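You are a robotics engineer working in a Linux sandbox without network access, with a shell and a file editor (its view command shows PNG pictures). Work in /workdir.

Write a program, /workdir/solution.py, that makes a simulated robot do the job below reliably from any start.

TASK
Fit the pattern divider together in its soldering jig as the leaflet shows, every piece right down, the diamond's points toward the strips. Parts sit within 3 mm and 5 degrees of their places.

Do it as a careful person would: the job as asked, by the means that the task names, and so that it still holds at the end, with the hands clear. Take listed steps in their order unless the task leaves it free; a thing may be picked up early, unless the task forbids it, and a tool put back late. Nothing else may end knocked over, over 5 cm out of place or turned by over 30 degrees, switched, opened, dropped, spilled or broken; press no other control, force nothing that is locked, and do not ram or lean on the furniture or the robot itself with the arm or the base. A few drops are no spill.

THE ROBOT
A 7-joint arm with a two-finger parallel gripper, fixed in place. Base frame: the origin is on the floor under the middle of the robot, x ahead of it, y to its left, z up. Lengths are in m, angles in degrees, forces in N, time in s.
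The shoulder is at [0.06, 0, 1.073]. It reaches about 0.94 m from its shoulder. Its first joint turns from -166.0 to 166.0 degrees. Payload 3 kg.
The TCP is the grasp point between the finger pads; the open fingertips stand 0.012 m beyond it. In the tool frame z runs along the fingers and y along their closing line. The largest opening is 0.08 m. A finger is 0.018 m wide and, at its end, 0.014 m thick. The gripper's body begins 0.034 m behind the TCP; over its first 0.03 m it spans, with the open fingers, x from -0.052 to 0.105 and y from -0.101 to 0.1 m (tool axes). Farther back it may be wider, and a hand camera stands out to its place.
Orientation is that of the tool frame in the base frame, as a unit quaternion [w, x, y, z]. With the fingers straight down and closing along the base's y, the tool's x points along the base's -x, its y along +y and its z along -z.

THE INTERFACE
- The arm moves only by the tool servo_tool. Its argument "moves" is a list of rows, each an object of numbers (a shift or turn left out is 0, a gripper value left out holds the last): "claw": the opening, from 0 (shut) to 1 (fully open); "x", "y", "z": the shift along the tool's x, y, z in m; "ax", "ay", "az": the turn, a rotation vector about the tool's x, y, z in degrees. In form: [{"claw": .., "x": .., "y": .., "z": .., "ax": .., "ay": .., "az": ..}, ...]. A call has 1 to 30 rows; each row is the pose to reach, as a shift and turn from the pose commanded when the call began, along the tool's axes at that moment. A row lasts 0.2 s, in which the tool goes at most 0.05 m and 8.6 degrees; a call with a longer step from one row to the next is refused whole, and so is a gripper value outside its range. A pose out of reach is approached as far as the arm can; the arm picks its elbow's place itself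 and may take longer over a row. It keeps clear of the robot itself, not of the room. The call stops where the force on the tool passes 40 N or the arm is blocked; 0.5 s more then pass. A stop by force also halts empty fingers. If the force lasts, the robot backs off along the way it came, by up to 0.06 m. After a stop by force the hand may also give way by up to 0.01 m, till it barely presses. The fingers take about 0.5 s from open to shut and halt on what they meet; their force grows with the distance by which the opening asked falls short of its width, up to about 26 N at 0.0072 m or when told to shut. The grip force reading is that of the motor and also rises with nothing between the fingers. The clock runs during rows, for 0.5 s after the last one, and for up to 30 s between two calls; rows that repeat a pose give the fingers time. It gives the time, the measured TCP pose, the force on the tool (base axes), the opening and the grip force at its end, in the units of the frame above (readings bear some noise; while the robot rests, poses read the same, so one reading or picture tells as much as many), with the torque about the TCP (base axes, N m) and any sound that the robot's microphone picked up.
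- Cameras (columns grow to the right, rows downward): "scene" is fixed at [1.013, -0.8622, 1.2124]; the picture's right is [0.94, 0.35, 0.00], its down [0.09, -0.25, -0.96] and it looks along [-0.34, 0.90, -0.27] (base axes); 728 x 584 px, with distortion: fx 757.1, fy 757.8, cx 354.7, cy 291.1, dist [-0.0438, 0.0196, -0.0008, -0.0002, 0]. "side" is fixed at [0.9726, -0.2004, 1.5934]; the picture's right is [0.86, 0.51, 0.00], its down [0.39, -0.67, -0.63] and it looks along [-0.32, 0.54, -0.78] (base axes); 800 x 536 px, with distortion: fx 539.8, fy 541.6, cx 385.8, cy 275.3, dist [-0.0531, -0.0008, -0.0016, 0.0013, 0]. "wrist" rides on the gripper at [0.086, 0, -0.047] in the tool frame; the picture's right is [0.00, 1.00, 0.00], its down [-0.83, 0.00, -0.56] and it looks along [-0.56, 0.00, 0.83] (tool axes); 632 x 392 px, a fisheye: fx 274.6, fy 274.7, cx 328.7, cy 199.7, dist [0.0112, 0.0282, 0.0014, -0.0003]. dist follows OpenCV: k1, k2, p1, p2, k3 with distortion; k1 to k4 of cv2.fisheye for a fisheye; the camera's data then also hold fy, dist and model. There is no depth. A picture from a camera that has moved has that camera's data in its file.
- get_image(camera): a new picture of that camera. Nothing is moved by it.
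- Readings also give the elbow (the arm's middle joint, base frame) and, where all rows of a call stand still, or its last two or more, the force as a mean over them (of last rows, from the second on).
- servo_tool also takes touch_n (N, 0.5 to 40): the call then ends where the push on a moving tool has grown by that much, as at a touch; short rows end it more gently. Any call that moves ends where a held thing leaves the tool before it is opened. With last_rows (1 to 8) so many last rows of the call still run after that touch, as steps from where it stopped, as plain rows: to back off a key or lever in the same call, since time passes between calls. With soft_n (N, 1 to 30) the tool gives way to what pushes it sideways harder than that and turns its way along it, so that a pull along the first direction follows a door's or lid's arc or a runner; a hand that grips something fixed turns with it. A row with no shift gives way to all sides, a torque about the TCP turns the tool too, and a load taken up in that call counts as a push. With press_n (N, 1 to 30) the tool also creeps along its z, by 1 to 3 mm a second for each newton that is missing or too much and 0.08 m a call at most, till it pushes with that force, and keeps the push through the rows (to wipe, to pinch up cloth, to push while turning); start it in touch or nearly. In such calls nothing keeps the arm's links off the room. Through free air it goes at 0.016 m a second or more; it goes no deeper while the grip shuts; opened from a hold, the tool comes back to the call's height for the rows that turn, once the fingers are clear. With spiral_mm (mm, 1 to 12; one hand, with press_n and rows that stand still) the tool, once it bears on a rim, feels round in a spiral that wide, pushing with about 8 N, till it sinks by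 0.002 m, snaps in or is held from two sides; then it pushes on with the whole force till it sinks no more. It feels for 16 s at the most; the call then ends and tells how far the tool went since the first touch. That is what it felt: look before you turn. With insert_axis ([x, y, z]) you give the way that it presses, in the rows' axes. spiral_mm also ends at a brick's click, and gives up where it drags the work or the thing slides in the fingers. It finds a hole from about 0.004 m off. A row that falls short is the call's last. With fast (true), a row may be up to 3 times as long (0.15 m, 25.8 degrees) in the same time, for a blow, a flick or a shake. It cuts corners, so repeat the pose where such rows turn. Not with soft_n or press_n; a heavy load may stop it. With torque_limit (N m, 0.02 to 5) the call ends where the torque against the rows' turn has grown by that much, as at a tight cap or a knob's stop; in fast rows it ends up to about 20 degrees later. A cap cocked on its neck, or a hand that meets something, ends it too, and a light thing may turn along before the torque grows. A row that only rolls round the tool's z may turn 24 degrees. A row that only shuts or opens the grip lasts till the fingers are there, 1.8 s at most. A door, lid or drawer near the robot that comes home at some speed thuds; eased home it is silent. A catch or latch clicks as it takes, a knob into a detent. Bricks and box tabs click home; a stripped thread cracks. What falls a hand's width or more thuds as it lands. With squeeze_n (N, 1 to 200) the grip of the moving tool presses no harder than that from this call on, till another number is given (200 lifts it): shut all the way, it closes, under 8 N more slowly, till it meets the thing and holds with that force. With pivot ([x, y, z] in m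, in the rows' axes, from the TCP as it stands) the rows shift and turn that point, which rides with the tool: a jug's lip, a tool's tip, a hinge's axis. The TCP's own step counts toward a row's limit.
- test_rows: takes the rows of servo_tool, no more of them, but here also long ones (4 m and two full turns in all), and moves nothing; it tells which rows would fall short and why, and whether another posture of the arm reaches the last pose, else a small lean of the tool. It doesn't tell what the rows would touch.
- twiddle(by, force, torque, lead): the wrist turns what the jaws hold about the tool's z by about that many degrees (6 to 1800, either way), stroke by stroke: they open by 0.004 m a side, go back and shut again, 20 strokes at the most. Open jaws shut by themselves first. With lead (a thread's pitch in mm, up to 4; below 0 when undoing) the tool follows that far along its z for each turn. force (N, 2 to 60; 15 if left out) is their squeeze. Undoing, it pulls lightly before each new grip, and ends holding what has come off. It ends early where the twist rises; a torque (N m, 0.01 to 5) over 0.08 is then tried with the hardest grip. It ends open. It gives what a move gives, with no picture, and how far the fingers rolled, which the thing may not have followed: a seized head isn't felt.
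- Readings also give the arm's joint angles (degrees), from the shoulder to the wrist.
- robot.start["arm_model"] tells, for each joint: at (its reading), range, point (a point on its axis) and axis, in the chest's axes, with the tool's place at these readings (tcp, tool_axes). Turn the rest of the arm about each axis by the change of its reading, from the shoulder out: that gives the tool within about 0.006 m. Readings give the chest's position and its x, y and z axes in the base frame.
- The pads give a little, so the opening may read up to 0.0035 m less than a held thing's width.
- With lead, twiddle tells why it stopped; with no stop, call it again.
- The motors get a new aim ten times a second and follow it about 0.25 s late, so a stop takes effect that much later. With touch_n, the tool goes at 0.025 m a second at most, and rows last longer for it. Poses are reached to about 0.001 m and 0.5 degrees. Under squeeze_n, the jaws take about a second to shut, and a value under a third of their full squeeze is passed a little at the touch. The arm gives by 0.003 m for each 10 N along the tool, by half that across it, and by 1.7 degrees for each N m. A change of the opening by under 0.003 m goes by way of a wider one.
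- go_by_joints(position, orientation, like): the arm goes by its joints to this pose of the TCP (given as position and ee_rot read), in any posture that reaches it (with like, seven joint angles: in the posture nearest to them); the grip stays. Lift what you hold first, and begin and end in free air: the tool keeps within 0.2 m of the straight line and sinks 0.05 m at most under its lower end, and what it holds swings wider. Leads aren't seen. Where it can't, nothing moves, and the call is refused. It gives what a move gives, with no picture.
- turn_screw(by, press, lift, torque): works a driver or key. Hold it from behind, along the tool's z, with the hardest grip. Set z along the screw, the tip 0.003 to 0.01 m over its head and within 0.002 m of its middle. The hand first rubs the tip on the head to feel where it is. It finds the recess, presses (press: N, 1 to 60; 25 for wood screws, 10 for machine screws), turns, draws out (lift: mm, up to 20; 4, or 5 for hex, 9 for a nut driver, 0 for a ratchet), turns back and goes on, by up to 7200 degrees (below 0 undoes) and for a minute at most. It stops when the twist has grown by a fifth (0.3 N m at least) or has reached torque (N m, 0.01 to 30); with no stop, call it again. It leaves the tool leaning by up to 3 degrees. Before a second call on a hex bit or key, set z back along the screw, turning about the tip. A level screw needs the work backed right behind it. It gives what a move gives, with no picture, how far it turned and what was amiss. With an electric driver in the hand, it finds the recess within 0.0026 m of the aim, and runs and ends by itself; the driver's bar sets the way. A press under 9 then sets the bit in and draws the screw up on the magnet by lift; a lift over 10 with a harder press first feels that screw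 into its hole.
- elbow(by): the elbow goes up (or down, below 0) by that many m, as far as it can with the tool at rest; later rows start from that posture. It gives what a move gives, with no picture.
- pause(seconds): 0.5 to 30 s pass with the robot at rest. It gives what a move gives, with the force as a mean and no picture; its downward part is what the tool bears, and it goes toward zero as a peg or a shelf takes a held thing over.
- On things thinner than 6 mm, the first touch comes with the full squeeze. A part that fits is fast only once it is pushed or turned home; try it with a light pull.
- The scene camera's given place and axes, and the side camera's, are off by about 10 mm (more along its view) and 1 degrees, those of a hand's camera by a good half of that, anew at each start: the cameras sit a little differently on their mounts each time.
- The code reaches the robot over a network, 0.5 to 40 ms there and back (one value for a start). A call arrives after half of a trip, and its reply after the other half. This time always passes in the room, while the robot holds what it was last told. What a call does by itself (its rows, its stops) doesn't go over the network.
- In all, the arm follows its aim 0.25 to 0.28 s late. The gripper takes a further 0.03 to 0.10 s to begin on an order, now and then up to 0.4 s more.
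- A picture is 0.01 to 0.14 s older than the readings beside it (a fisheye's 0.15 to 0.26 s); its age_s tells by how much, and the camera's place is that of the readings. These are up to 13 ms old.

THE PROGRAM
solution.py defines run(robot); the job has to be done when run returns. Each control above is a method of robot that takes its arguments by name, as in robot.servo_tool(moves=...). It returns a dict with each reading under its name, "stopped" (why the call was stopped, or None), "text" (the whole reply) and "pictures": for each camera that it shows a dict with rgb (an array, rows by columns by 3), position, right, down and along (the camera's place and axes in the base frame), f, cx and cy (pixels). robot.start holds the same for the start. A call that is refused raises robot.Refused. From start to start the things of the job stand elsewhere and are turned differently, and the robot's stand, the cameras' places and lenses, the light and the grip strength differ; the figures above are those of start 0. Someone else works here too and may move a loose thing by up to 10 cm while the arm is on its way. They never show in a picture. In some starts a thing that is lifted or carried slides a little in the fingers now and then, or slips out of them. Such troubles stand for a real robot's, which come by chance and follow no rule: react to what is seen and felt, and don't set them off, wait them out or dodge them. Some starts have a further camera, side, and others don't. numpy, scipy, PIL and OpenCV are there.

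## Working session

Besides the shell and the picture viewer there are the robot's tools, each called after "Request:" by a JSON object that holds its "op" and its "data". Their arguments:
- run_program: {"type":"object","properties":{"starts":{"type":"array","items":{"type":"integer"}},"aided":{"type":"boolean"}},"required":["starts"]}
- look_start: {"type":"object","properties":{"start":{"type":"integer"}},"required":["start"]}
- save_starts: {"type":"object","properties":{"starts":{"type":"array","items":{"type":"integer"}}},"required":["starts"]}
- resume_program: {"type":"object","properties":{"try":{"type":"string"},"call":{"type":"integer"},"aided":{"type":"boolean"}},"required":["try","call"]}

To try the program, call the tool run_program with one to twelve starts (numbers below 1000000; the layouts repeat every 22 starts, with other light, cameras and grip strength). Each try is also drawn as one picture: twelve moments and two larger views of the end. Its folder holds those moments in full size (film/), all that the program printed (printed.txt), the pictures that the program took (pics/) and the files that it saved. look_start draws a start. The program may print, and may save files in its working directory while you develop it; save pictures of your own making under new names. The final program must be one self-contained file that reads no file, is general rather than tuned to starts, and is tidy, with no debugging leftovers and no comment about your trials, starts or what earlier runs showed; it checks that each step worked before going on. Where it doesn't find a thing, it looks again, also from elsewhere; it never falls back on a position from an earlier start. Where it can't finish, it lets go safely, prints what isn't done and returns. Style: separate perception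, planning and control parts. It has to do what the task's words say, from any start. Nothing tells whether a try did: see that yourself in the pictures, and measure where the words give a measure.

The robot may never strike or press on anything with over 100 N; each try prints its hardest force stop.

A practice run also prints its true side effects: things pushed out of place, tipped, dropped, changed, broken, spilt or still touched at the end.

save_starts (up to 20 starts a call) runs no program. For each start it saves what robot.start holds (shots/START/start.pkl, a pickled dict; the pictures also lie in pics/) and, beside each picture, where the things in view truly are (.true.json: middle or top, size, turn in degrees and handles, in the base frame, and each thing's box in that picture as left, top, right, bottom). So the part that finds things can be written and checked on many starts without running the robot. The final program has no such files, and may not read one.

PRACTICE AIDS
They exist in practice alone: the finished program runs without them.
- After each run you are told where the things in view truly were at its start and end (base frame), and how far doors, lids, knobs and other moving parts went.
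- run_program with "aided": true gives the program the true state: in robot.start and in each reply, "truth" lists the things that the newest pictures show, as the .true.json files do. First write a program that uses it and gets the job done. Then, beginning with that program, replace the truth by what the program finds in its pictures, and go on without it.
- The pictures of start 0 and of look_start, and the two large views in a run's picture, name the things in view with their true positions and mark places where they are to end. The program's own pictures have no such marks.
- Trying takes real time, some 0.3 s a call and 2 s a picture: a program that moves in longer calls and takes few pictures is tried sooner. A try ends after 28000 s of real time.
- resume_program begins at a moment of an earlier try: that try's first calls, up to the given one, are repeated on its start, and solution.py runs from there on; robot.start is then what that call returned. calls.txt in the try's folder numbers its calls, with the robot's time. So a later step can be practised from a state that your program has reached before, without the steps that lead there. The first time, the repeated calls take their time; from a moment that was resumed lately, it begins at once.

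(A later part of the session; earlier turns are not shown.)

```bash
cd /workdir && cat src/e_plan.py
```

```text
# =============================================================================================
# Planning
# =============================================================================================

ARM_SPAN = 0.719                # from the shoulder to the wrist's centre, stretched out
ROLL_RANGE = (-200.0, 110.0)    # the part of the last joint's range that is used


def stance(yaw, pitch=0.0, roll=0.0):
    """The tool pointing down, its camera on the side opposite to yaw, then leaned."""
    return turn("z", yaw) @ DOWN @ turn("y", pitch) @ turn("x", roll)


def split_stance(pose):
    """A tool's orientation as a lean (a level rotation vector) after a yaw in degrees."""
    axis = np.cross(-UP, pose[:3, 2])
    lean = unit(axis) * np.arctan2(np.linalg.norm(axis), -pose[2, 2])
    level = Rotation.from_rotvec(-lean).as_matrix() @ pose[:3, :3]
    return lean, heading(-level[:, 0])


class Reach:
    """What the arm can reach, and how it gets from one pose to another."""

    def __init__(self, start):
        joint = np.array(start["arm_model"]["point"][1])
        self.shoulder = np.array(start["chest position"]) + joint @ np.array(start["chest axes"])

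    def wrist(self, tool):
        """The wrist's centre, from the shoulder."""
        way = tool[:3, 2]
        flange = tool[:3, 3] - 0.207 * way - self.shoulder
        return flange - 0.088 * unit(flange - (flange @ way) * way)

    def spare(self, tool):
        return ARM_SPAN - np.linalg.norm(self.wrist(tool))

    def bearing(self, point):
        return heading(point - self.shoulder)

    def roll(self, tool):
        """About where the last joint stands at this pose."""
        middle = np.mean(ROLL_RANGE)
        return middle + wrap(heading(self.wrist(tool)) - split_stance(tool)[1] - middle)

    def allows(self, tool, spare=0.012):
        return self.spare(tool) > spare and ROLL_RANGE[0] < self.roll(tool) < ROLL_RANGE[1]

    def path(self, start, end, stride=0.04):
        """Poses along the straight way, turning in the sense that the last joint allows."""
        (first_lean, first_yaw), (last_lean, last_yaw) = split_stance(start), split_stance(end)
        swing = wrap(heading(self.wrist(end)) - heading(self.wrist(start))) - self.roll(end) + self.roll(start)
        swing += wrap(last_yaw - first_yaw - swing)
        angle = np.hypot(swing, np.degrees(np.linalg.norm(last_lean - first_lean)))
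        count = int(max(np.linalg.norm(end[:3, 3] - start[:3, 3]) / stride, angle / 7.5)) + 1
        poses = []
        for share in np.arange(1, count + 1) / count:
            lean = Rotation.from_rotvec(first_lean + share * (last_lean - first_lean)).as_matrix()
            place = start[:3, 3] + share * (end[:3, 3] - start[:3, 3])
            poses.append(frame(lean, place) @ stance(first_yaw + share * swing))
        return poses


@dataclass
class Grasp:
    hold: np.ndarray        # the tool in the frame of the hanging part
    width: float
    opening: float
    cost: float
    roll: float = 0.0       # the tool's further lean while it takes the part, in degrees
    tip: float = 0.0        # by how many degrees the part is let go short of upright
    drop: float = 0.0       # how far over its place the part is let go
    squeeze: float = FULL_SQUEEZE

    def pick(self, pose):
        return pose @ self.hold @ turn("x", self.roll)


def pinch(top, depth, place=0.0, pitch=0.0):
    """The tool whose fingertips reach a depth below a part's top (mm, and degrees)."""
    lowest = 12 * np.cos(np.radians(pitch)) + 9 * abs(np.sin(np.radians(pitch)))
    return shift(place * MM, 0, (top - depth + lowest) * MM) @ stance(0, pitch)


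def upright_grasps(shape):
    """Ways to hold a part from above, so that it can go into its seat."""
    if shape in TUBES:
        width = 46 * MM if shape is RING else 32 * MM
        return [Grasp(pinch(13, depth, 0, pitch), width, width + gap * MM,
                      abs(pitch) / 10 + (10 - depth) / 2 + (14 - gap) / 4, drop=(depth + 1.5) * MM)
                for depth, pitch, gap in itertools.product((10, 6), range(-36, 37, 12), (14, 8))]
    if shape is HANDLE:
        width, top, places, rolls = 18 * MM, 31, (0, -14, 14, -28, 28), range(-20, 21, 4)
    else:
        width, top, places, rolls = 2 * MM, 13, (0, -10, 10, -36, 36, -50, 50), range(-8, 9, 4)
    return [Grasp(pinch(top, depth, place, pitch), width, width + gap * MM,
                  abs(place) / 8 + abs(pitch) / 10 + abs(roll) / 2 + (19 - depth) / 7 + (16 - gap) / 2, roll)
            for place, pitch, roll, depth, gap
            in itertools.product(places, range(-40, 41, 8), rolls, (19, 12), (16, 9))]


def turning_grasps(shape):
    """Ways to hold a tube or the handle that lies on its side, so that the wrist can stand it up."""
    if shape is HANDLE:
        sites, width, tips = [shift(75 * MM, 0, 2 * MM) @ turn("z", a) for a in (-90, 90)], 2 * MM, (12, 20)
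    else:
        sites, width, tips = [np.eye(4)], 46 * MM if shape is RING else 32 * MM, (10, 20, 30)
    return [Grasp(site @ stance(0, pitch) @ shift(z=-back * MM), width, width + gap * MM,
                  tip / 15 + back / 4 + (14 - gap) / 4, tip=tip)
            for site, pitch, tip, back, gap
            in itertools.product(sites, range(30, 101, 10), tips, (0, 4, 8), (14, 8))]


def edge_grasps():
    """Ways to hold a flat strip across its width. The very fingertips hold it only lightly, in its middle."""
    grasps = []
    for side, roll, place, pitch, depth, gap in itertools.product(
            (-90, 90), (0, -10, 10), (0, -10, 10, -36, 36), (0, -12, 12, -24, 24), (6, 2), (14, 7)):
        across, up = 26 * abs(np.cos(np.radians(roll))), 26 * abs(np.sin(np.radians(roll)))
        hold = turn("x", side + roll) @ pinch(1 - up / 2, depth, place, pitch)
        cost = abs(place) / 8 + abs(pitch) / 6 + (6 - depth) / 5 + (14 - gap) / 4 + abs(roll) / 5
        if depth > 2 or abs(place) <= (0 if pitch else 10):
            squeeze = FULL_SQUEEZE if depth > 2 else 10
            grasps.append(Grasp(hold, across * MM, (across + 2 + gap) * MM, cost, squeeze=squeeze))
    return grasps


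def fingertips_on(point, yaw, pitch):
    """The tool with the lowest part of its shut fingertips on a point."""
    tool = stance(yaw, pitch)
    edge = np.array([-9 * MM * np.sign(round(tool[2, 0], 3)), 0, FINGERTIP])
    return shift(*(point - tool[:3, :3] @ edge)) @ tool


@dataclass
class Stroke:
    """The fingertips bear on a part and draw it along."""
    part: Part
    start: np.ndarray
    end: np.ndarray
    opening: float = 0.0

    @property
    def goal(self):
        return self.end @ invert(self.start) @ self.part.pose


@dataclass
class Plan:
    purpose: str            # "seat", "park" or "erect"
    part: Part
    grasp: Grasp
    variant: np.ndarray     # turns the part's pose into the one that the grasp refers to
    goal: np.ndarray
    cost: float

    @property
    def pick(self):
        return self.grasp.pick(self.part.pose @ self.variant)


APPROACH = 0.05             # the straight way to a grasp, along the fingers
LAY_OVERHANG = 5 * MM       # of a flat strip's middle beyond the rails' ends, so that it tips over them
ERECT_OPENING = 58 * MM


class Planner:
    """Chooses viewpoints, grasps and ways, clear of the world's things and within the arm's reach."""

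    def __init__(self, reach, world):
        self.reach, self.world = reach, world
        self.variety = itertools.cycle([(0.23, 0), (0.21, -20), (0.25, 10), (0.22, -10), (0.24, 15)])

    def outlook(self, target, distance, swing=0.0, pitch=12.0, roll=0.0):
        """A pose whose camera looks at target, drawn back toward the robot as far as needed."""
        tool = stance(self.reach.bearing(target) + swing, pitch, roll)
        tool[:3, 3] = target - tool[:3, :3] @ (CAMERA_PLACE + CAMERA_AXIS * distance)
        hand, points = hand_boxes(FULL_OPENING), self.world.points()
        for _ in range(40):
            if self.reach.spare(tool) > 0.025 and hand.placed(tool).headroom(points, 0.04) < 0:
                break
            tool = shift(*0.01 * unit(self.reach.shoulder - tool[:3, 3])) @ tool
        return tool

    def circuit(self, target):
        """Three viewpoints around a place; each call gives slightly other ones."""
        distance, offset = next(self.variety)
        return [self.outlook(target, distance, swing + offset, pitch) for swing, pitch in ((-65, 4), (0, 14), (65, 4))]

    def beside(self, point, left, out=0.0):
        """The place to the left of a point and beyond it, as the robot sees it."""
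        return point + turn("z", self.reach.bearing(point))[:3, :3] @ (out, left, 0)

    def way(self, start, end, opening, load=None, margin=0.02):
        """Poses from over start to over end, as high as the hand and its load (boxes) need."""
        poses = [start] + self.reach.path(start, end, 0.03)
        if self.world.jig is None:
            return poses
        moving, points, rises = Boxes.union([hand_boxes(opening), load or Boxes()]), self.world.points(), []
        for pose in poses:
            boxes, near = moving.placed(pose), np.linalg.norm(points[:, :2] - pose[:2, 3], axis=1) < 0.22
            rises.append(max(boxes.headroom(points[near], margin), self.world.ground + margin - boxes.bottom(), 0))
        heights = np.array([pose[2, 3] for pose in poses])
        needed = np.where(np.array(rises) > 0, heights + rises, -np.inf)
        cruise = np.maximum(ndimage.maximum_filter1d(needed, 3, mode="nearest"), heights)
        return [raised(pose, rise) for pose, rise in zip(poses, cruise - heights)]

    def effort(self, tool):
        """How awkward a pose is for the arm."""
        lean = np.degrees(np.arccos(np.clip(-tool[2, 2], -1, 1)))
        return abs(self.reach.roll(tool) + 30) / 150 + 8 * abs(tool[2, 1]) + (lean / 35) ** 2

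    def feasible(self, tool, opening, points, floor):
        """Whether the hand can come to a pose along its fingers, and leave it upward."""
        if tool[2, 2] > -0.45 or not all(map(self.reach.allows, (tool, raised(tool, 0.07)))):
            return False
        hand, near = hand_boxes(opening), apply(invert(tool), points)
        near = near[(near[:, 2] < FINGERTIP + MM) & (np.abs(near[:, 0]) < 0.115) & (np.abs(near[:, 1]) < 0.115)]
        return (hand.placed(tool).bottom() > floor - 0.7 * MM and (not len(near) or min(
            hand.distance(near + (0, 0, back), 0.01) for back in (0, 0.012)) > 0.8 * MM))

    def transfer(self, purpose, part, grasps, goals, ignored=(), lean=180):
        """The plainest way to take a part that leans by less than lean to one of the goals, or None."""
        shape, points, best = part.shape, self.world.points(part, *ignored), None
        floor = min(self.world.ground, part.points[:, 2].min())
        turns = [variant for variant in variants(shape, np.eye(4)) if tilt(part.pose @ variant) < lean]
        for grasp in sorted(grasps if turns and goals else [], key=lambda grasp: grasp.cost)[5 * part.misses:]:
            if best and (ignored or grasp.cost + 0.5 > best.cost):
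                break
            picks = sorted(((grasp.pick(part.pose @ v), v) for v in turns), key=lambda pair: self.effort(pair[0]))
            pick = next((pair for pair in picks if self.feasible(pair[0], grasp.opening, points, floor)), None)
            put = pick and self.placing(shape, grasp, goals, points, part.place)
            if put:
                cost = grasp.cost + self.effort(pick[0]) + self.effort(put[0])
                if not best or cost < best.cost:
                    best = Plan(purpose, part, grasp, pick[1], put[1], cost)
        return best

    def placing(self, shape, grasp, goals, points, origin):
        """The easiest near goal for a part in a grasp: the tool's pose and the part's, or None."""
        options = []
        for goal in goals:
            if grasp.tip:
                goal = goal @ grasp.hold @ turn("y", -grasp.tip) @ invert(grasp.hold)
                goal = raised(goal, self.world.ground - shape.boxes.placed(goal).bottom())
            options.append((raised(goal @ grasp.hold, grasp.drop), goal))
        options.sort(key=lambda pair: self.effort(pair[0]) + 3 * np.linalg.norm(pair[1][:3, 3] - origin))
        opening = grasp.width + 8 * MM
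        return next((pair for pair in options if self.feasible(pair[0], opening, points, self.world.ground)), None)

    def vacant(self, shape, poses, points, margin=4 * MM):
        """Those poses to which a part can be lowered without meeting anything."""
        tree, radius = cKDTree(points[:, :2]), np.linalg.norm(shape.skin, axis=1).max() + 2 * margin
        return [pose for pose in poses if shape.boxes.placed(raised(pose, margin + 3 * MM)).headroom(
            points[tree.query_ball_point(pose[:2, 3], radius)], margin) < 0]

    def seat_goals(self, shape, ignored=()):
        """A shape's poses in the open seat, farthest from the robot and the rack, that no stray part blocks."""
        world = self.world
        strays = [part.points for part in world.parts if part not in ignored and world.seat_under(part) is None]
        seats = self.vacant(shape, world.open_seats(shape), np.concatenate([world.clutter, *strays]))
        sources = np.array([self.reach.shoulder, world.racks.get(shape, world.jig)[:3, 3]])
        seats.sort(key=lambda seat: -np.linalg.norm(sources - seat[:3, 3], axis=1).sum())
        return [pose for seat in seats[:1] for pose in variants(shape, seat) if tilt(pose) < 90]

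    def parking_goals(self, shape, ignored=()):
        """Free poses for a strip flat across a rack, or for another part in a rack or before it."""
        poses = []
        for rack in self.world.racks.values():
            if shape in STRIPS:
                poses += [rack @ shift(0, y * MM, RAIL_HEIGHT + 5 * MM) @ turn("z", yaw) @ turn("x", side)
                          for y in (-42, 42, 0) for yaw in (0, 180) for side in (-90, 90)]
            else:
                front = max((rack @ turn("z", yaw) for yaw in range(0, 360, 90)),
                            key=lambda pose: pose[:3, 0] @ (self.reach.shoulder - pose[:3, 3]))
                places = [rack @ shift(y=y * MM) for y in (0, -45, 45)]
                places += [front @ shift(0.14, y * MM) for y in (0, -60, 60)]
                poses += [place @ shift(z=-shape.skin[:, 2].min()) @ turn("z", yaw)
                          for place in places for yaw in range(0, 360, 30)]
        return self.vacant(shape, poses, self.world.points(*ignored), 12 * MM)

    def rail_ends(self):
        """Frames on the board between the rails' ends, with y pointing into the rack."""
        return [rack @ turn("z", yaw) @ shift(y=-RAIL_END)
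                for rack in self.world.racks.values() for yaw in (0, 180)]

    def erecting_goals(self, part, ignored=()):
        """Poses of a flat strip over rail ends at which there is room to stand it up."""
        points, goals = self.world.points(part, *ignored), []
        for end in self.rail_ends():
            front = apply(end, np.array([0, -0.02, 0]))
            tools = [end @ shift(0, MM, FINGERTIP + 1.5 * MM) @ stance(yaw) for yaw in (0, 180)]
            room = Boxes.spanning((-96, 96, -24, -3, 4, 30)).placed(end).distance(points, 0.01) > 0
            if (room and self.reach.spare(shift(*front) @ DOWN) > 0.02 and self.toward_board(end)
                    and any(self.feasible(tool, ERECT_OPENING, points, self.world.ground) for tool in tools)):
                flat = end @ shift(0, -LAY_OVERHANG, RAIL_HEIGHT + MM) @ turn("x", -90)
                goals += variants(part.shape, flat)
        return goals

    def toward_board(self, end):
        """Whether rail ends face the jig or the robot, where the board goes on before them."""
        aims = (self.world.jig[:2, 3], self.reach.shoulder[:2])
        return any(unit(aim - end[:2, 3]) @ -end[:2, 1] > 0.7 for aim in aims)

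    def for_part(self, part, ignored=()):
        """A plan that seats a part, or else one that stands it up."""
        shape, both = part.shape, (part, *ignored)
        plan = self.transfer("seat", part, upright_grasps(shape), self.seat_goals(shape, both), ignored,
                             50 if shape in TUBES else 28)
        if plan or tilt(part.pose) < 15:
            return plan
        if shape not in STRIPS:
            plan = self.transfer("park", part, turning_grasps(shape), self.parking_goals(shape, both), ignored)
        elif abs(tilt(part.pose) - 90) < 35:
            plan = self.transfer("erect", part, edge_grasps(), self.erecting_goals(part, ignored), ignored)
        if plan:
            plan.cost += 20
        return plan

    def clearing(self, part, planning):
        """A plan that puts aside a loose part which is in the way of what planning finds for this one."""
        blockers = [other for other in self.world.loose() if other is not part and other.shape not in STRIPS]
        wanted = planning(part, blockers)
        if not wanted:
            return None
        for other in sorted(blockers, key=lambda other: -np.linalg.norm(other.place - part.place)):
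            rest = [blocker for blocker in blockers if blocker is not other]
            plan = planning(part, rest)
            blockers, wanted = (rest, plan) if plan else (blockers, wanted)
        for other in blockers:
            busy = np.array([other.place, part.place, wanted.goal[:3, 3]])
            goals = [goal for goal in self.parking_goals(other.shape, [other])
                     if np.linalg.norm(busy - goal[:3, 3], axis=1).min() > 0.115]
            plan = (self.transfer("park", other, upright_grasps(other.shape), goals, lean=45)
                    or self.transfer("park", other, turning_grasps(other.shape), goals))
            if plan:
                return plan
        return None

    def touches(self, point, yaws, points):
        """The poses, the plainest first, in which the shut fingertips can bear on a point."""
        tools = [fingertips_on(point, yaw, pitch) for yaw in yaws for pitch in (0, -10, 10, -20, 20)]
        tools.sort(key=lambda tool: self.effort(tool) + tilt(tool @ DOWN) / 10)
        return (tool for tool in tools if self.feasible(raised(tool, 2 * MM), 0.0, points, point[2] - 5 * MM))

    def pinchable(self, level, points):
        """Whether the fingers have room to spare around the middle of a flat strip along a level frame."""
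        return any(all(self.feasible(level @ turn("z", yaw) @ pinch(1, 2, place, pitch), 46 * MM, points, -np.inf)
                       for place in (-8, 8)) for pitch in (0, -12, 12) for yaw in (0, 180))

    def drifts(self, part, points):
        """Level shifts, the short and inward ones first, that bring a fallen strip to where it can be pinched."""
        half = part.shape.skin[:, 0].max() / MM - 3
        plate = Boxes.spanning((-half, half, -1, 1, -10, 10)).placed(part.pose)
        level = shift(*part.place - UP * 0.012 * abs(part.pose[2, 2])) @ turn("z", heading(part.pose[:3, 0]))
        homes = np.array([self.world.jig, *self.world.racks.values()])[:, :3, 3]
        limit = max(np.linalg.norm(homes - part.place, axis=1).min(), 0.21)
        drifts = []
        for angle in np.arange(0, 360, 22.5):
            way = (level @ turn("z", angle))[:3, 0]
            outward = max(way @ unit((part.place - self.reach.shoulder) * (1, 1, 0)), 0)
            for distance in np.arange(1, 24) * 8 * MM:
                move = shift(*way * distance)
                if (plate.placed(move).headroom(points, 0.0) > 3.5 * MM
                        or np.linalg.norm(homes - apply(move, part.place), axis=1).min() > limit):
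                    break
                if distance > 0.01 and self.pinchable(move @ level, points):
                    drifts.append((distance + 0.1 * outward, way * distance))
                    break
        return [drift for _, drift in sorted(drifts, key=lambda pair: pair[0])]

    def dragging(self, part, ignored=()):
        """A stroke that draws a fallen strip out of a cramped place, or None."""
        if part.shape not in STRIPS or tilt(part.pose) < 15:
            return None
        points, yaw = self.world.points(part, *ignored), heading(part.pose[:3, 0])
        points = points[np.linalg.norm(points - part.place, axis=1) < 0.4]
        downhill = -np.sign(part.pose[2, 2]) * unit(part.pose[:3, 2] * (1, 1, 0)) * 0.01 * abs(part.pose[2, 2])
        for drift in self.drifts(part, points)[part.misses:]:
            for place in (0, -30, 30, -55, 55):
                spot = apply(part.pose, (place * MM, 0, 0)) + downhill + MM * UP
                for tool in self.touches(spot, yaw + np.arange(0, 360, 90), points):
                    if all(self.feasible(shift(*drift * share + 2 * MM * UP) @ tool, 0.0, points, spot[2] - 5 * MM)
                           for share in np.linspace(1, 0, 8)):
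                        return Stroke(part, tool, shift(*drift) @ tool)
        return None

    def pressing(self, part):
        """The poses in which the fingertips can press a part down in its seat: on its peak, or at both ends."""
        shape, points = part.shape, self.world.points(part)
        if shape in TUBES:
            sides, yaws = [[part.points[part.points[:, 2].argmax()]]], np.arange(0, 360, 45)
        else:
            places = (50, 70, 36) if shape in STRIPS else (30,)
            sides = [[apply(part.pose, (side * place * MM, 0, shape.skin[:, 2].max())) for place in places]
                     for side in (-1, 1)]
            yaws = heading(part.pose[:3, 0]) + np.array([45, 90, 135, 225, 270, 315])
        tools = [next((tool for spot in side for tool in self.touches(spot, yaws, points)), None) for side in sides]
        return sorted((tool for tool in tools if tool is not None), key=lambda tool: -tool[2, 3])

    def twisting(self, part, seat):
        """A stroke that turns the diamond in its cell until its points face the strips, or None."""
        error = wrap(heading(part.pose[:3, 0]) - heading(seat[:3, 0]), 90)
        ends = [seat @ shift(z=PART_HEIGHT / 2 + FINGERTIP) @ stance(yaw) for yaw in range(0, 360, 90)]
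        for end in sorted(ends, key=self.effort):
            start = nudge(end, np.r_[(part.place - seat[:3, 3]) * (1, 1, 0), UP * np.radians(error)])
            if self.feasible(raised(start, 2 * MM), 14 * MM, self.world.points(part), self.world.ground):
                return Stroke(part, start, end, 14 * MM)
        return None

    def next_plan(self, shape):
        """What to do next for a shape: strays leave the jig first, and room is made where there is none."""
        wanted = [part for part in self.world.loose() if part.shape is shape]
        for group in (list(filter(self.world.in_jig, wanted)), wanted):
            plans = list(filter(None, map(self.for_part, group)))
            if plans:
                return min(plans, key=lambda plan: plan.cost + np.linalg.norm(plan.part.place - self.reach.shoulder))
            for part in group:
                plan = self.clearing(part, self.for_part) or self.dragging(part) or self.clearing(part, self.dragging)
                if plan:
                    return plan
        return None

    def onward(self, shape, held, origin):
        """A plan that seats a strip which is already in the fingers, or None."""
        grasp = Grasp(invert(held), 2 * MM, 0.0, 0.0, drop=2 * MM)
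        put = self.placing(shape, grasp, self.seat_goals(shape), self.world.points(), origin)
        return put and Plan("seat", None, Grasp(grasp.hold, 2 * MM, 0.0, 0.0), np.eye(4), put[1], 0.0)

    def free_slot(self, shape, held, origin):
        """The pose in a rack's free slot to which a pinched strip can go back, or None."""
        slots = [slot for rack in self.world.racks.values() for slot in rack_slots(rack)]
        points = self.world.points()
        goals = [pose for slot in slots for pose in variants(shape, slot)
                 if self.vacant(shape, [raised(pose, RAIL_HEIGHT)], points)]
        put = self.placing(shape, Grasp(invert(held), 2 * MM, 0.0, 0.0, drop=4 * MM), goals, points, origin)
        return put and put[1]

    def refuge(self, shape, held, tool, opening, origin):
        """A pose, leaning as it does now, in which to put down a held part: in free room, or where it was."""
        lean = turn("z", -heading((tool @ held)[:3, 0])) @ frame((tool @ held)[:3, :3])
        goals = self.parking_goals(shape) or [shift(*origin) @ turn("z", yaw) for yaw in range(0, 360, 30)]
        poses = [shift(*goal[:3, 3]) @ turn("z", heading(goal[:3, 0])) @ lean for goal in goals]
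        points = self.world.points()
        return min(poses, key=lambda pose: self.effort(pose @ invert(held)) + 10 * (
            not self.feasible(raised(pose @ invert(held), 5 * MM), opening, points, self.world.ground)))
```

```bash
cd /workdir && cat src/f_control.py src/g_job.py
```

```text
# =============================================================================================
# Control
# =============================================================================================

class Mishap(Exception):
    """A step did not go as it should; the things around a place need a new look."""

    def __init__(self, what, place):
        super().__init__(what)
        self.place = np.array(place)


class Arm:
    """Moves the tool to poses in the base frame, and takes its pictures."""

    def __init__(self, robot):
        self.robot = robot
        self.reach = Reach(robot.start)
        self.mount = Mount()
        self.bias = np.zeros(3)         # of the position readings, against the camera's poses
        self.reply = robot.start

    @property
    def pose(self):
        w, x, y, z = self.reply["ee_rot"]
        return frame(Rotation.from_quat([x, y, z, w]).as_matrix(), self.reply["position"] - self.bias)

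    @property
    def place(self):
        return self.pose[:3, 3]

    @property
    def opening(self):
        return self.reply["grip_width"]

    def rows(self, poses, opening=None):
        rows = []
        for local in invert(self.pose) @ np.array(poses):
            spin = Rotation.from_matrix(local[:3, :3]).as_rotvec(degrees=True)
            rows.append(dict(zip(("x", "y", "z", "ax", "ay", "az"), map(float, (*local[:3, 3], *spin)))))
            if opening is not None:
                rows[-1]["claw"] = float(np.clip(opening / FULL_OPENING, 0, 1))
        return rows

    def move(self, *goals, stride=0.04, opening=None, rest=0, **options):
        """Go straight from goal to goal and rest some rows at the last. Returns why it stopped, or None."""
        poses = [self.pose]
        for goal in goals:
            poses += self.reach.path(poses[-1], goal, stride)
        del poses[0]
        while poses:
            batch, poses = poses[:20], poses[20:]
            batch += [] if poses else batch[-1:] * rest
            self.reply = self.robot.servo_tool(moves=self.rows(batch, opening), **options)
            if self.reply["stopped"]:
                break
        return self.reply["stopped"]

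    def feel(self, goal, force, stride=2 * MM):
        """Go slowly toward a goal until the push has grown by a force."""
        return self.move(goal, stride=stride, touch_n=force)

    def land(self, tool, force, beyond):
        """Feel downward for something hard that is expected at a pose. True if it is met."""
        return bool(self.feel(raised(tool, 4 * MM), force, 4 * MM) or self.feel(raised(tool, -beyond), force, MM))

    def settle(self, goal, tolerance=0.5 * MM, tries=2):
        """Take out what is left of the way to a near goal."""
        for _ in range(tries):
            distance, angle = separation(self.pose, goal)
            if distance < tolerance and angle < 0.4:
                break
            self.move(goal, stride=4 * MM, rest=1, touch_n=8)

    def grip(self, opening, squeeze=FULL_SQUEEZE, **options):
        rows = [{"claw": float(opening / FULL_OPENING)}] * 3
        self.reply = self.robot.servo_tool(moves=rows, squeeze_n=squeeze, **options)

    def look(self):
        self.reply = self.robot.pause(seconds=0.6)
        picture = self.robot.get_image(camera="wrist")["pictures"]["wrist"]
        return View(picture, self.mount, self.pose, self.opening)


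@dataclass
class Load:
    """What the fingers hold."""
    shape: Shape
    held: np.ndarray        # its pose in the tool's frame

    def tool(self, pose):
        """Where the tool is when the load has a pose."""
        return pose @ invert(self.held)


PROBES = [(0, 0), (0, 0)] + [(radius * np.cos(angle), radius * np.sin(angle))
                             for radius, count in ((0.9 * MM, 6), (1.7 * MM, 10), (2.6 * MM, 12))
                             for angle in 2 * np.pi * (np.arange(count) + 0.25) / count]


class Hands:
    """The skills of the job. Each checks its outcome and raises a Mishap if that is amiss."""

    def __init__(self, arm, world, planner):
        self.arm, self.world, self.planner = arm, world, planner
        self.load = None
        self.origin = None      # where the last part was taken

    def check_load(self):
        if self.load and self.arm.opening < (0.7 * MM if self.load.shape in STRIPS else 1.2 * MM):
            load, self.load = self.load, None
            raise Mishap(f"the {load.shape.name} is not in the fingers", self.arm.place)

    def go(self, *goals, **options):
        """A move through free air."""
        stopped = self.arm.move(*goals, **options)
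        if stopped and "left the tool" in stopped and not self.load:
            stopped = self.arm.move(goals[-1], **options)
        if stopped and self.load:
            self.arm.grip(0)
        self.check_load()
        if stopped:
            raise Mishap(f"the arm was stopped: {stopped}", self.arm.place)

    def travel(self, goal, opening=None, descend=True):
        """Up, over the things and down to the goal, or only to a safe height above it."""
        load = self.load and self.load.shape.boxes.placed(self.load.held)
        way = self.planner.way(self.arm.pose, goal, max(opening or 0, self.arm.opening), load)
        if way[0][2, 3] > self.arm.place[2] + 4 * MM:
            self.go(way[0], stride=0.012 if load else 0.03)
        self.go(*way[1:], opening=opening, rest=1)
        if descend and way[-1][2, 3] > goal[2, 3] + MM:
            self.go(goal, stride=0.02)

    def look_from(self, tools):
        views = []
        for tool in tools:
            self.travel(tool, None if self.load else FULL_OPENING)
            views.append(self.arm.look())
        return views

    def approach(self, plan):
        """Look at the part from just before its grasp. False if it proves to lie a little otherwise."""
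        part, before = plan.part, plan.pick @ shift(z=-APPROACH)
        self.origin = part.place
        self.travel(before, plan.grasp.opening)
        if not self.world.confirm(part, [self.arm.look()]):
            self.world.parts.remove(part)
            raise Mishap(f"the {part.shape.name} is no longer where it was", part.place)
        distance, angle = separation(before, plan.pick @ shift(z=-APPROACH))
        return distance < 6 * MM and angle < 10

    def take(self, plan):
        arm, part, grasp = self.arm, plan.part, plan.grasp
        pick = plan.pick
        self.go(pick @ shift(z=-0.024), stride=0.015, rest=1)
        arm.feel(pick @ shift(z=-6 * MM), 5, stride=4 * MM)
        flat = part.shape in STRIPS and grasp.width > 5 * MM
        arm.feel(*((pick @ shift(z=2 * MM), 3, MM) if flat else (pick, 5)))
        if separation(arm.pose, pick)[0] > 4 * MM:
            part.misses += 1
            self.withdraw()
            raise Mishap(f"the fingers met something before they were around the {part.shape.name}", part.place)
        step = difference(np.eye(4), invert(arm.pose) @ pick) * (1, 0, 1, 0, 1, 0)
        arm.grip(0, grasp.squeeze, **({"press_n": 2} if flat and arm.reply["stopped"] else {}))
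        self.world.parts.remove(part)
        self.load = Load(part.shape, nudge(np.eye(4), step) @ invert(grasp.hold))
        self.check_load()
        if abs(arm.opening - grasp.width) > 4 * MM:
            self.let_go()
            raise Mishap(f"the fingers closed on something other than the {part.shape.name} as it lay", part.place)

    def withdraw(self):
        self.arm.move(self.arm.pose @ shift(z=-0.035), stride=0.012)

    def let_go(self, gap=8 * MM):
        self.arm.grip(min(self.arm.opening + gap, FULL_OPENING))
        self.load = None
        self.withdraw()

    def inspect(self):
        """See how the load sits in the fingers. Returns the view and the load's boxes in it."""
        load, view = self.load, self.arm.look()
        self.check_load()
        held = self.world.in_hand(load.shape, load.held, view)
        if held is not None:
            step = difference(load.held, held) * (1, 1, 1, 0, 1, 0)
            if load.shape in STRIPS and abs(step[2]) < 4 * MM:
                step *= (0.5, 0, 0, 0, abs(step[4]) > 0.02, 0)
            load.held = nudge(load.held, step)
        return view, load.shape.boxes.placed(view.tool @ load.held)

    def feel_underside(self, goal, rim):
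        """Set a held strip down beside its slots, to learn how far it hangs below the fingers."""
        arm, load = self.arm, self.load
        inward = np.sign(apply(invert(goal), self.world.jig[:3, 3])[1])
        beside = load.tool(goal @ shift(8 * MM, 8 * MM * inward, rim))
        height = max(arm.place[2] - beside[2, 3], 0) + 0.016
        self.go(raised(arm.pose, height + beside[2, 3] - arm.place[2]), raised(beside, height), stride=0.01)
        if arm.land(beside, 3, 8 * MM):
            load.held = nudge(load.held, np.r_[arm.pose[:3, :3].T @ UP * (beside[2, 3] - arm.place[2]), 0, 0, 0])
        self.go(raised(arm.pose, 5 * MM), stride=5 * MM)

    def lower(self, tool, rim, drop, firm):
        """Lower the load past the rim toward the tool's pose. True if it gets there, or to its drop."""
        arm = self.arm
        if not arm.feel(raised(tool, rim + 2.5 * MM), 3, stride=5 * MM):
            arm.settle(raised(tool, rim + 2 * MM))
            if self.load.shape in STRIPS:
                arm.feel(raised(tool, -3 * MM), 4)
                if arm.place[2] - tool[2, 3] > 1.5 * MM:
                    arm.feel(raised(tool, -3 * MM), 10, stride=1.5 * MM)
            elif not arm.feel(raised(tool, rim - 3.5 * MM), 3 if firm else 1.5, stride=0.5 * MM):
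                arm.feel(raised(tool, drop or -3 * MM), 6)
        self.check_load()
        return arm.place[2] - tool[2, 3] < drop + 2.5 * MM

    def insert(self, goal, rim, drop, sight):
        """Put the load in at goal, feeling for the way in, and let it go. False if it stays on the rim."""
        arm, load = self.arm, self.load
        strip = load.shape in STRIPS
        for attempt, offset in enumerate(PROBES[:14 if strip else None]):
            if attempt:
                self.go(raised(arm.pose, max(load.tool(goal)[2, 3] + rim - arm.place[2], 0) + 6 * MM), stride=5 * MM)
                sight = self.inspect()
            if strip and attempt in (2, 8):
                self.feel_underside(goal, rim)
            aim = shift(*self.world.play(load.shape, goal, *sight)) @ goal @ shift(*offset)
            if self.lower(load.tool(aim), rim, drop, attempt > 8):
                self.let_go()
                self.world.parts.append(Part(load.shape, goal, []))
                return True
        return False

    def hover(self, goal, rim):
        self.travel(raised(self.load.tool(goal), rim + 0.02), descend=False)
        return self.inspect()

    def seat(self, plan):
        world, shape, goal = self.world, self.load.shape, plan.goal
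        sight = self.hover(goal, RIM[shape])
        if not world.jig_in_place(*sight):
            seat = invert(world.jig) @ goal
            if not world.follow_jig(self.look_from(self.planner.circuit(world.jig[:3, 3]))):
                raise Mishap("the jig is no longer where it was", world.jig[:3, 3])
            goal = world.jig @ seat
            sight = self.hover(goal, RIM[shape])
        if not self.insert(goal, RIM[shape], plan.grasp.drop, sight):
            raise Mishap(f"the {shape.name} does not go into its seat", goal[:3, 3])

    def set_down(self, goal, gap=0.014):
        """Lower the load till it touches, about at the goal, and let it go."""
        tool = self.load.tool(goal)
        self.travel(raised(tool, 0.018))
        self.arm.land(tool, 3, 8 * MM)
        self.check_load()
        self.arm.grip(min(self.arm.opening + gap, FULL_OPENING))
        self.load = None

    def park(self, goal):
        strip = self.load.shape in STRIPS
        if strip and self.arm.opening < 5 * MM:
            upright = self.load.tool(goal)
            goal = raised(upright @ turn("x", 15), 0.02) @ self.load.held
        self.set_down(goal, 0.05 if strip else 0.014)
        self.arm.move(raised(self.arm.pose, 0.04), stride=0.012)

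    def erect(self, plan):
        """Lean a flat strip on the rails' ends and close the fingers on it, which stands it up."""
        arm, shape = self.arm, self.load.shape
        end = min(self.planner.rail_ends(), key=lambda pose: np.linalg.norm((pose - plan.goal)[:3, 3]))
        self.set_down(plan.goal, 0.02)
        yaw = 0 if arm.pose[:3, 0] @ end[:3, 0] < 0 else 180
        tool = end @ shift(0, MM, FINGERTIP) @ stance(yaw)
        self.go(raised(arm.pose, 8 * MM), raised(tool, 0.016), stride=0.01, opening=ERECT_OPENING)
        arm.land(tool, 3, 3 * MM)
        if arm.place[2] > tool[2, 3] + 3 * MM:
            self.withdraw()
            raise Mishap(f"the {shape.name} does not lean on the rails", end[:3, 3])
        tool[2, 3] = arm.place[2] + 0.7 * MM
        arm.move(tool, rest=1)
        arm.grip(9 * MM, squeeze=4)
        arm.move(shift(*-2.2 * MM * end[:3, 1]) @ tool, stride=MM, opening=0, rest=2, squeeze_n=FULL_SQUEEZE)
        if not 0.7 * MM < arm.opening < 4 * MM:
            self.let_go(0.03)
            raise Mishap(f"the {shape.name} did not stand up", end[:3, 3])
        standing = end @ shift(0, -MM, PART_HEIGHT / 2) @ turn("z", yaw)
        arm.grip(6 * MM)
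        arm.move(raised(arm.pose, 0.013), stride=4 * MM)
        arm.grip(0)
        step = difference(np.eye(4), invert(arm.pose) @ standing @ DOWN) * (1, 0, 1, 0, 1, 0)
        self.load = Load(shape, nudge(np.eye(4), step) @ DOWN)
        self.check_load()

    def drag(self, stroke):
        """Bear on a part with the fingertips and draw it along."""
        arm, part = self.arm, stroke.part
        self.origin = part.place
        self.travel(raised(stroke.start, 0.035), stroke.opening)
        if not arm.land(stroke.start, 3, 0.012):
            part.misses += 1
            self.withdraw()
            raise Mishap(f"the {part.shape.name} is not felt where it was seen", part.place)
        end = raised(stroke.end, arm.place[2] - stroke.start[2, 3])
        arm.move(arm.pose, rest=2, press_n=5)
        arm.move(end, stride=max(separation(arm.pose, end)[0] / 19, 3 * MM), rest=2, press_n=5)
        self.withdraw()

    def press_home(self, part, seat):
        """Push a part that stands a little high in its seat right down."""
        arm, shape = self.arm, part.shape
        level = seat[2, 3] + shape.skin[:, 2].max()
        for tool in self.planner.pressing(part):
            self.travel(raised(tool, 0.025), 0.0)
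            arm.land(tool, 12, hand_boxes(0.0).placed(tool).bottom() - level + 6 * MM)
            height = hand_boxes(0.0).placed(arm.pose).bottom() - level
            self.withdraw()
            if height > 2 * MM:
                part.misses += 1
                raise Mishap(f"the {shape.name} does not go right down", part.place)
        part.pose, part.views, part.presses = seat, [], part.presses + 1


# =============================================================================================
# The job
# =============================================================================================

BENCH_HEIGHT = 0.75         # a usual one, only for the first look
MAX_MISHAPS = 16


class Stuck(Exception):
    """The job cannot go on."""


class Job:
    def __init__(self, robot):
        self.robot, self.arm, self.world = robot, Arm(robot), World()
        self.planner = Planner(self.arm.reach, self.world)
        self.hands = Hands(self.arm, self.world, self.planner)

    def likely_places(self):
        """Where the first pictures suggest the jig, then places all along the arm's front."""
        shoulder = self.arm.reach.shoulder
        views = [View(picture, tool=self.arm.pose if name == "wrist" else None, opening=self.arm.opening)
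                 for name, picture in self.robot.start["pictures"].items()]
        places = dark_squares(views, plan_grid(shoulder, 1.05, 8 * MM, BENCH_HEIGHT + JIG_FLOOR))
        places = [place for place in places if 0.3 < np.linalg.norm((place - shoulder)[:2]) < 0.9][:2]
        ahead = np.array([0.6, 0, BENCH_HEIGHT + JIG_FLOOR - shoulder[2]])
        return places + [shoulder + turn("z", bearing)[:3, :3] @ ahead for bearing in (0, 35, -35, 70, -70)]

    def locate_jig(self):
        """Look from high up until the jig is found. Returns those views and the marks in them."""
        planner = self.planner
        for place in self.likely_places():
            views = self.hands.look_from([planner.outlook(planner.beside(place, 0, -0.04), 0.36, 0, 18)])
            for square in dark_squares(views, plan_grid(place, 0.45, 8 * MM, place[2]))[:1]:
                views += self.hands.look_from(
                    planner.outlook(planner.beside(square, side * 0.22, -0.08), 0.32, side * 20, 20)
                    for side in (1, -1))
                marks = calibrate_mount(views, square)
                middle = floor_level(marks, square)
                middle = next(iter(dark_squares(views, plan_grid(middle, 0.3, 6 * MM, middle[2]))), middle)
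                fit = find_jig(views, middle)
                if fit.score > 0.4:
                    self.world.jig = fit.pose
                    return views, marks
        raise Stuck("the jig was not found")

    def survey(self):
        """Find the jig, calibrate the hand camera on it, and find the parts on both sides of it."""
        world, planner, hands = self.world, self.planner, self.hands
        views, marks = self.locate_jig()
        world.note_clutter(marks)
        middle = apply(world.jig, JIG_FLOOR * UP)
        sides = [planner.beside(middle, side * 0.27, -0.03) for side in (-1, 1)]
        views += hands.look_from(planner.outlook(sides[0], 0.24, swing) for swing in (-65, 55))
        views += hands.look_from(planner.outlook(middle, 0.2, *attitude) for attitude in (
            (170, -5, 0), (90, 0, -25), (0, -12, 0), (0, 38, 0), (-80, 0, 25)))
        views += hands.look_from(planner.outlook(sides[1], 0.24, swing) for swing in (-55, 65))
        marks = calibrate_mount(views, middle)
        self.arm.bias = reading_bias(views)
        for view in views:
            view.tool = shift(*-self.arm.bias) @ view.tool
        middle = floor_level(marks, middle)
        fit = find_jig(nearest_views(views, middle, 7), middle)
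        world.jig, world.quality, world.first_views = fit.pose, fit.score, views
        balance_colours(views, world.jig)
        for place in sides:
            world.update(views, place, 0.22)
        self.search()
        world.note_clutter(marks)

    def review(self, place):
        """Look at a place from three sides, and bring what is known of it up to date."""
        world = self.world
        views = self.hands.look_from(self.planner.circuit(np.r_[place[:2], world.ground + 0.015]))
        if np.linalg.norm((place - world.jig[:3, 3])[:2]) < 0.13:
            world.follow_jig(views)
        world.update(views, place)

    def search(self, *places):
        """Look for missing parts: at the given places first, then all over the bench within reach."""
        middle = self.world.jig[:3, 3]
        around = [self.planner.beside(middle, left, out) for out in (0, -0.16) for left in (0, -0.25, 0.25, -0.42, 0.42)]
        for place in [*places, *around]:
            if self.world.missing():
                self.review(place)
        self.world.vain_searches = self.world.vain_searches + 1 if self.world.missing() else 0

    def adjust(self, part, seat):
        """Bring a part that is in its seat right down, or else turn it as it should be."""
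        askew = part.shape is DIAMOND and misfit(DIAMOND, part.pose, seat)[1] < 2 * MM
        stroke = askew and self.planner.twisting(part, seat)
        if stroke:
            self.hands.drag(stroke)
            self.world.parts.remove(part)
            self.search(seat[:3, 3])
        else:
            self.hands.press_home(part, seat)

    def advance(self, shape):
        """One step toward having all parts of a shape in their seats."""
        world, hands = self.world, self.hands
        for part in world.parts:
            seat = world.seat_under(part)
            if part.shape is shape and seat is not None and not world.is_home(part):
                return self.adjust(part, seat)
        for _ in range(3):
            plan = self.planner.next_plan(shape)
            if plan is None:
                places = [part.place for part in world.loose() if part.shape is shape]
                raise Mishap(f"no {shape.name} was found that the hand can take", [*places, world.jig[:3, 3]][0])
            if isinstance(plan, Stroke):
                hands.drag(plan)
                world.parts.remove(plan.part)
                return self.search(plan.goal[:3, 3])
            if hands.approach(plan):
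                break
        hands.take(plan)
        if plan.purpose == "park":
            hands.park(plan.goal)
            return self.search(plan.goal[:3, 3])
        if plan.purpose == "erect":
            hands.erect(plan)
            plan = self.planner.onward(hands.load.shape, hands.load.held, self.arm.place)
            if plan is None:
                raise Mishap(f"the {shape.name} cannot reach a seat as it is held", self.arm.place)
        return hands.seat(plan)

    def free_hand(self):
        """Put down what the fingers still hold, a pinched strip in a rack's slot. Returns where."""
        hands, load = self.hands, self.hands.load
        pinched = load.shape in STRIPS and self.arm.opening < 5 * MM
        goal = self.planner.free_slot(load.shape, load.held, hands.origin) if pinched else None
        if goal is None or not hands.insert(goal, RAIL_HEIGHT, 0.0, hands.hover(goal, RAIL_HEIGHT)):
            goal = self.planner.refuge(load.shape, load.held, self.arm.pose, self.arm.opening + 0.014, hands.origin)
            hands.park(goal)
        return goal[:3, 3]

    def recover(self, mishap):
        places = [self.free_hand()] if self.hands.load else []
        self.review(mishap.place)
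        self.search(*places, *[] if self.hands.origin is None else [self.hands.origin])

    def assemble(self):
        """Work through the leaflet's steps, and look over the jig after each."""
        world, mishaps, mishap, stage = self.world, 0, None, LONG_STRIP
        while True:
            try:
                if mishap:
                    self.recover(mishap)
                    mishap = None
                shape = next((shape for shape in SEATS if world.open_seats(shape)), None)
                if shape is not stage:
                    self.review(world.jig[:3, 3])
                    self.search()
                    stage = next((shape for shape in SEATS if world.open_seats(shape)), None)
                elif shape is None:
                    return
                else:
                    self.advance(shape)
            except Mishap as trouble:
                print(f"Mishap: {trouble}.")
                mishap, mishaps = trouble, mishaps + 1
                if mishaps > MAX_MISHAPS:
                    raise Stuck("too many steps went wrong") from trouble

    def finish(self):
        """Leave with empty, open fingers well above the work."""
        try:
            if self.hands.load:
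                self.free_hand()
        except Mishap:
            if self.hands.load:
                self.arm.feel(raised(self.arm.pose, -0.12), 3, stride=5 * MM)
                self.hands.let_go()
        if self.world.jig is not None:
            self.arm.move(raised(self.arm.pose, max(self.world.ground + 0.2 - self.arm.place[2], 0)))
            self.arm.grip(FULL_OPENING)


def run(robot):
    job = Job(robot)
    try:
        job.survey()
        job.assemble()
        print("The divider is fitted together.")
    except (Stuck, Mishap, robot.Refused) as reason:
        print(f"Stopped: {reason}.")
        for shape, seats in SEATS.items():
            count = len(seats if job.world.jig is None else job.world.open_seats(shape))
            if count:
                print(f"Not fitted: {count} of {len(seats)} {shape.name} pieces.")
    job.finish()
```

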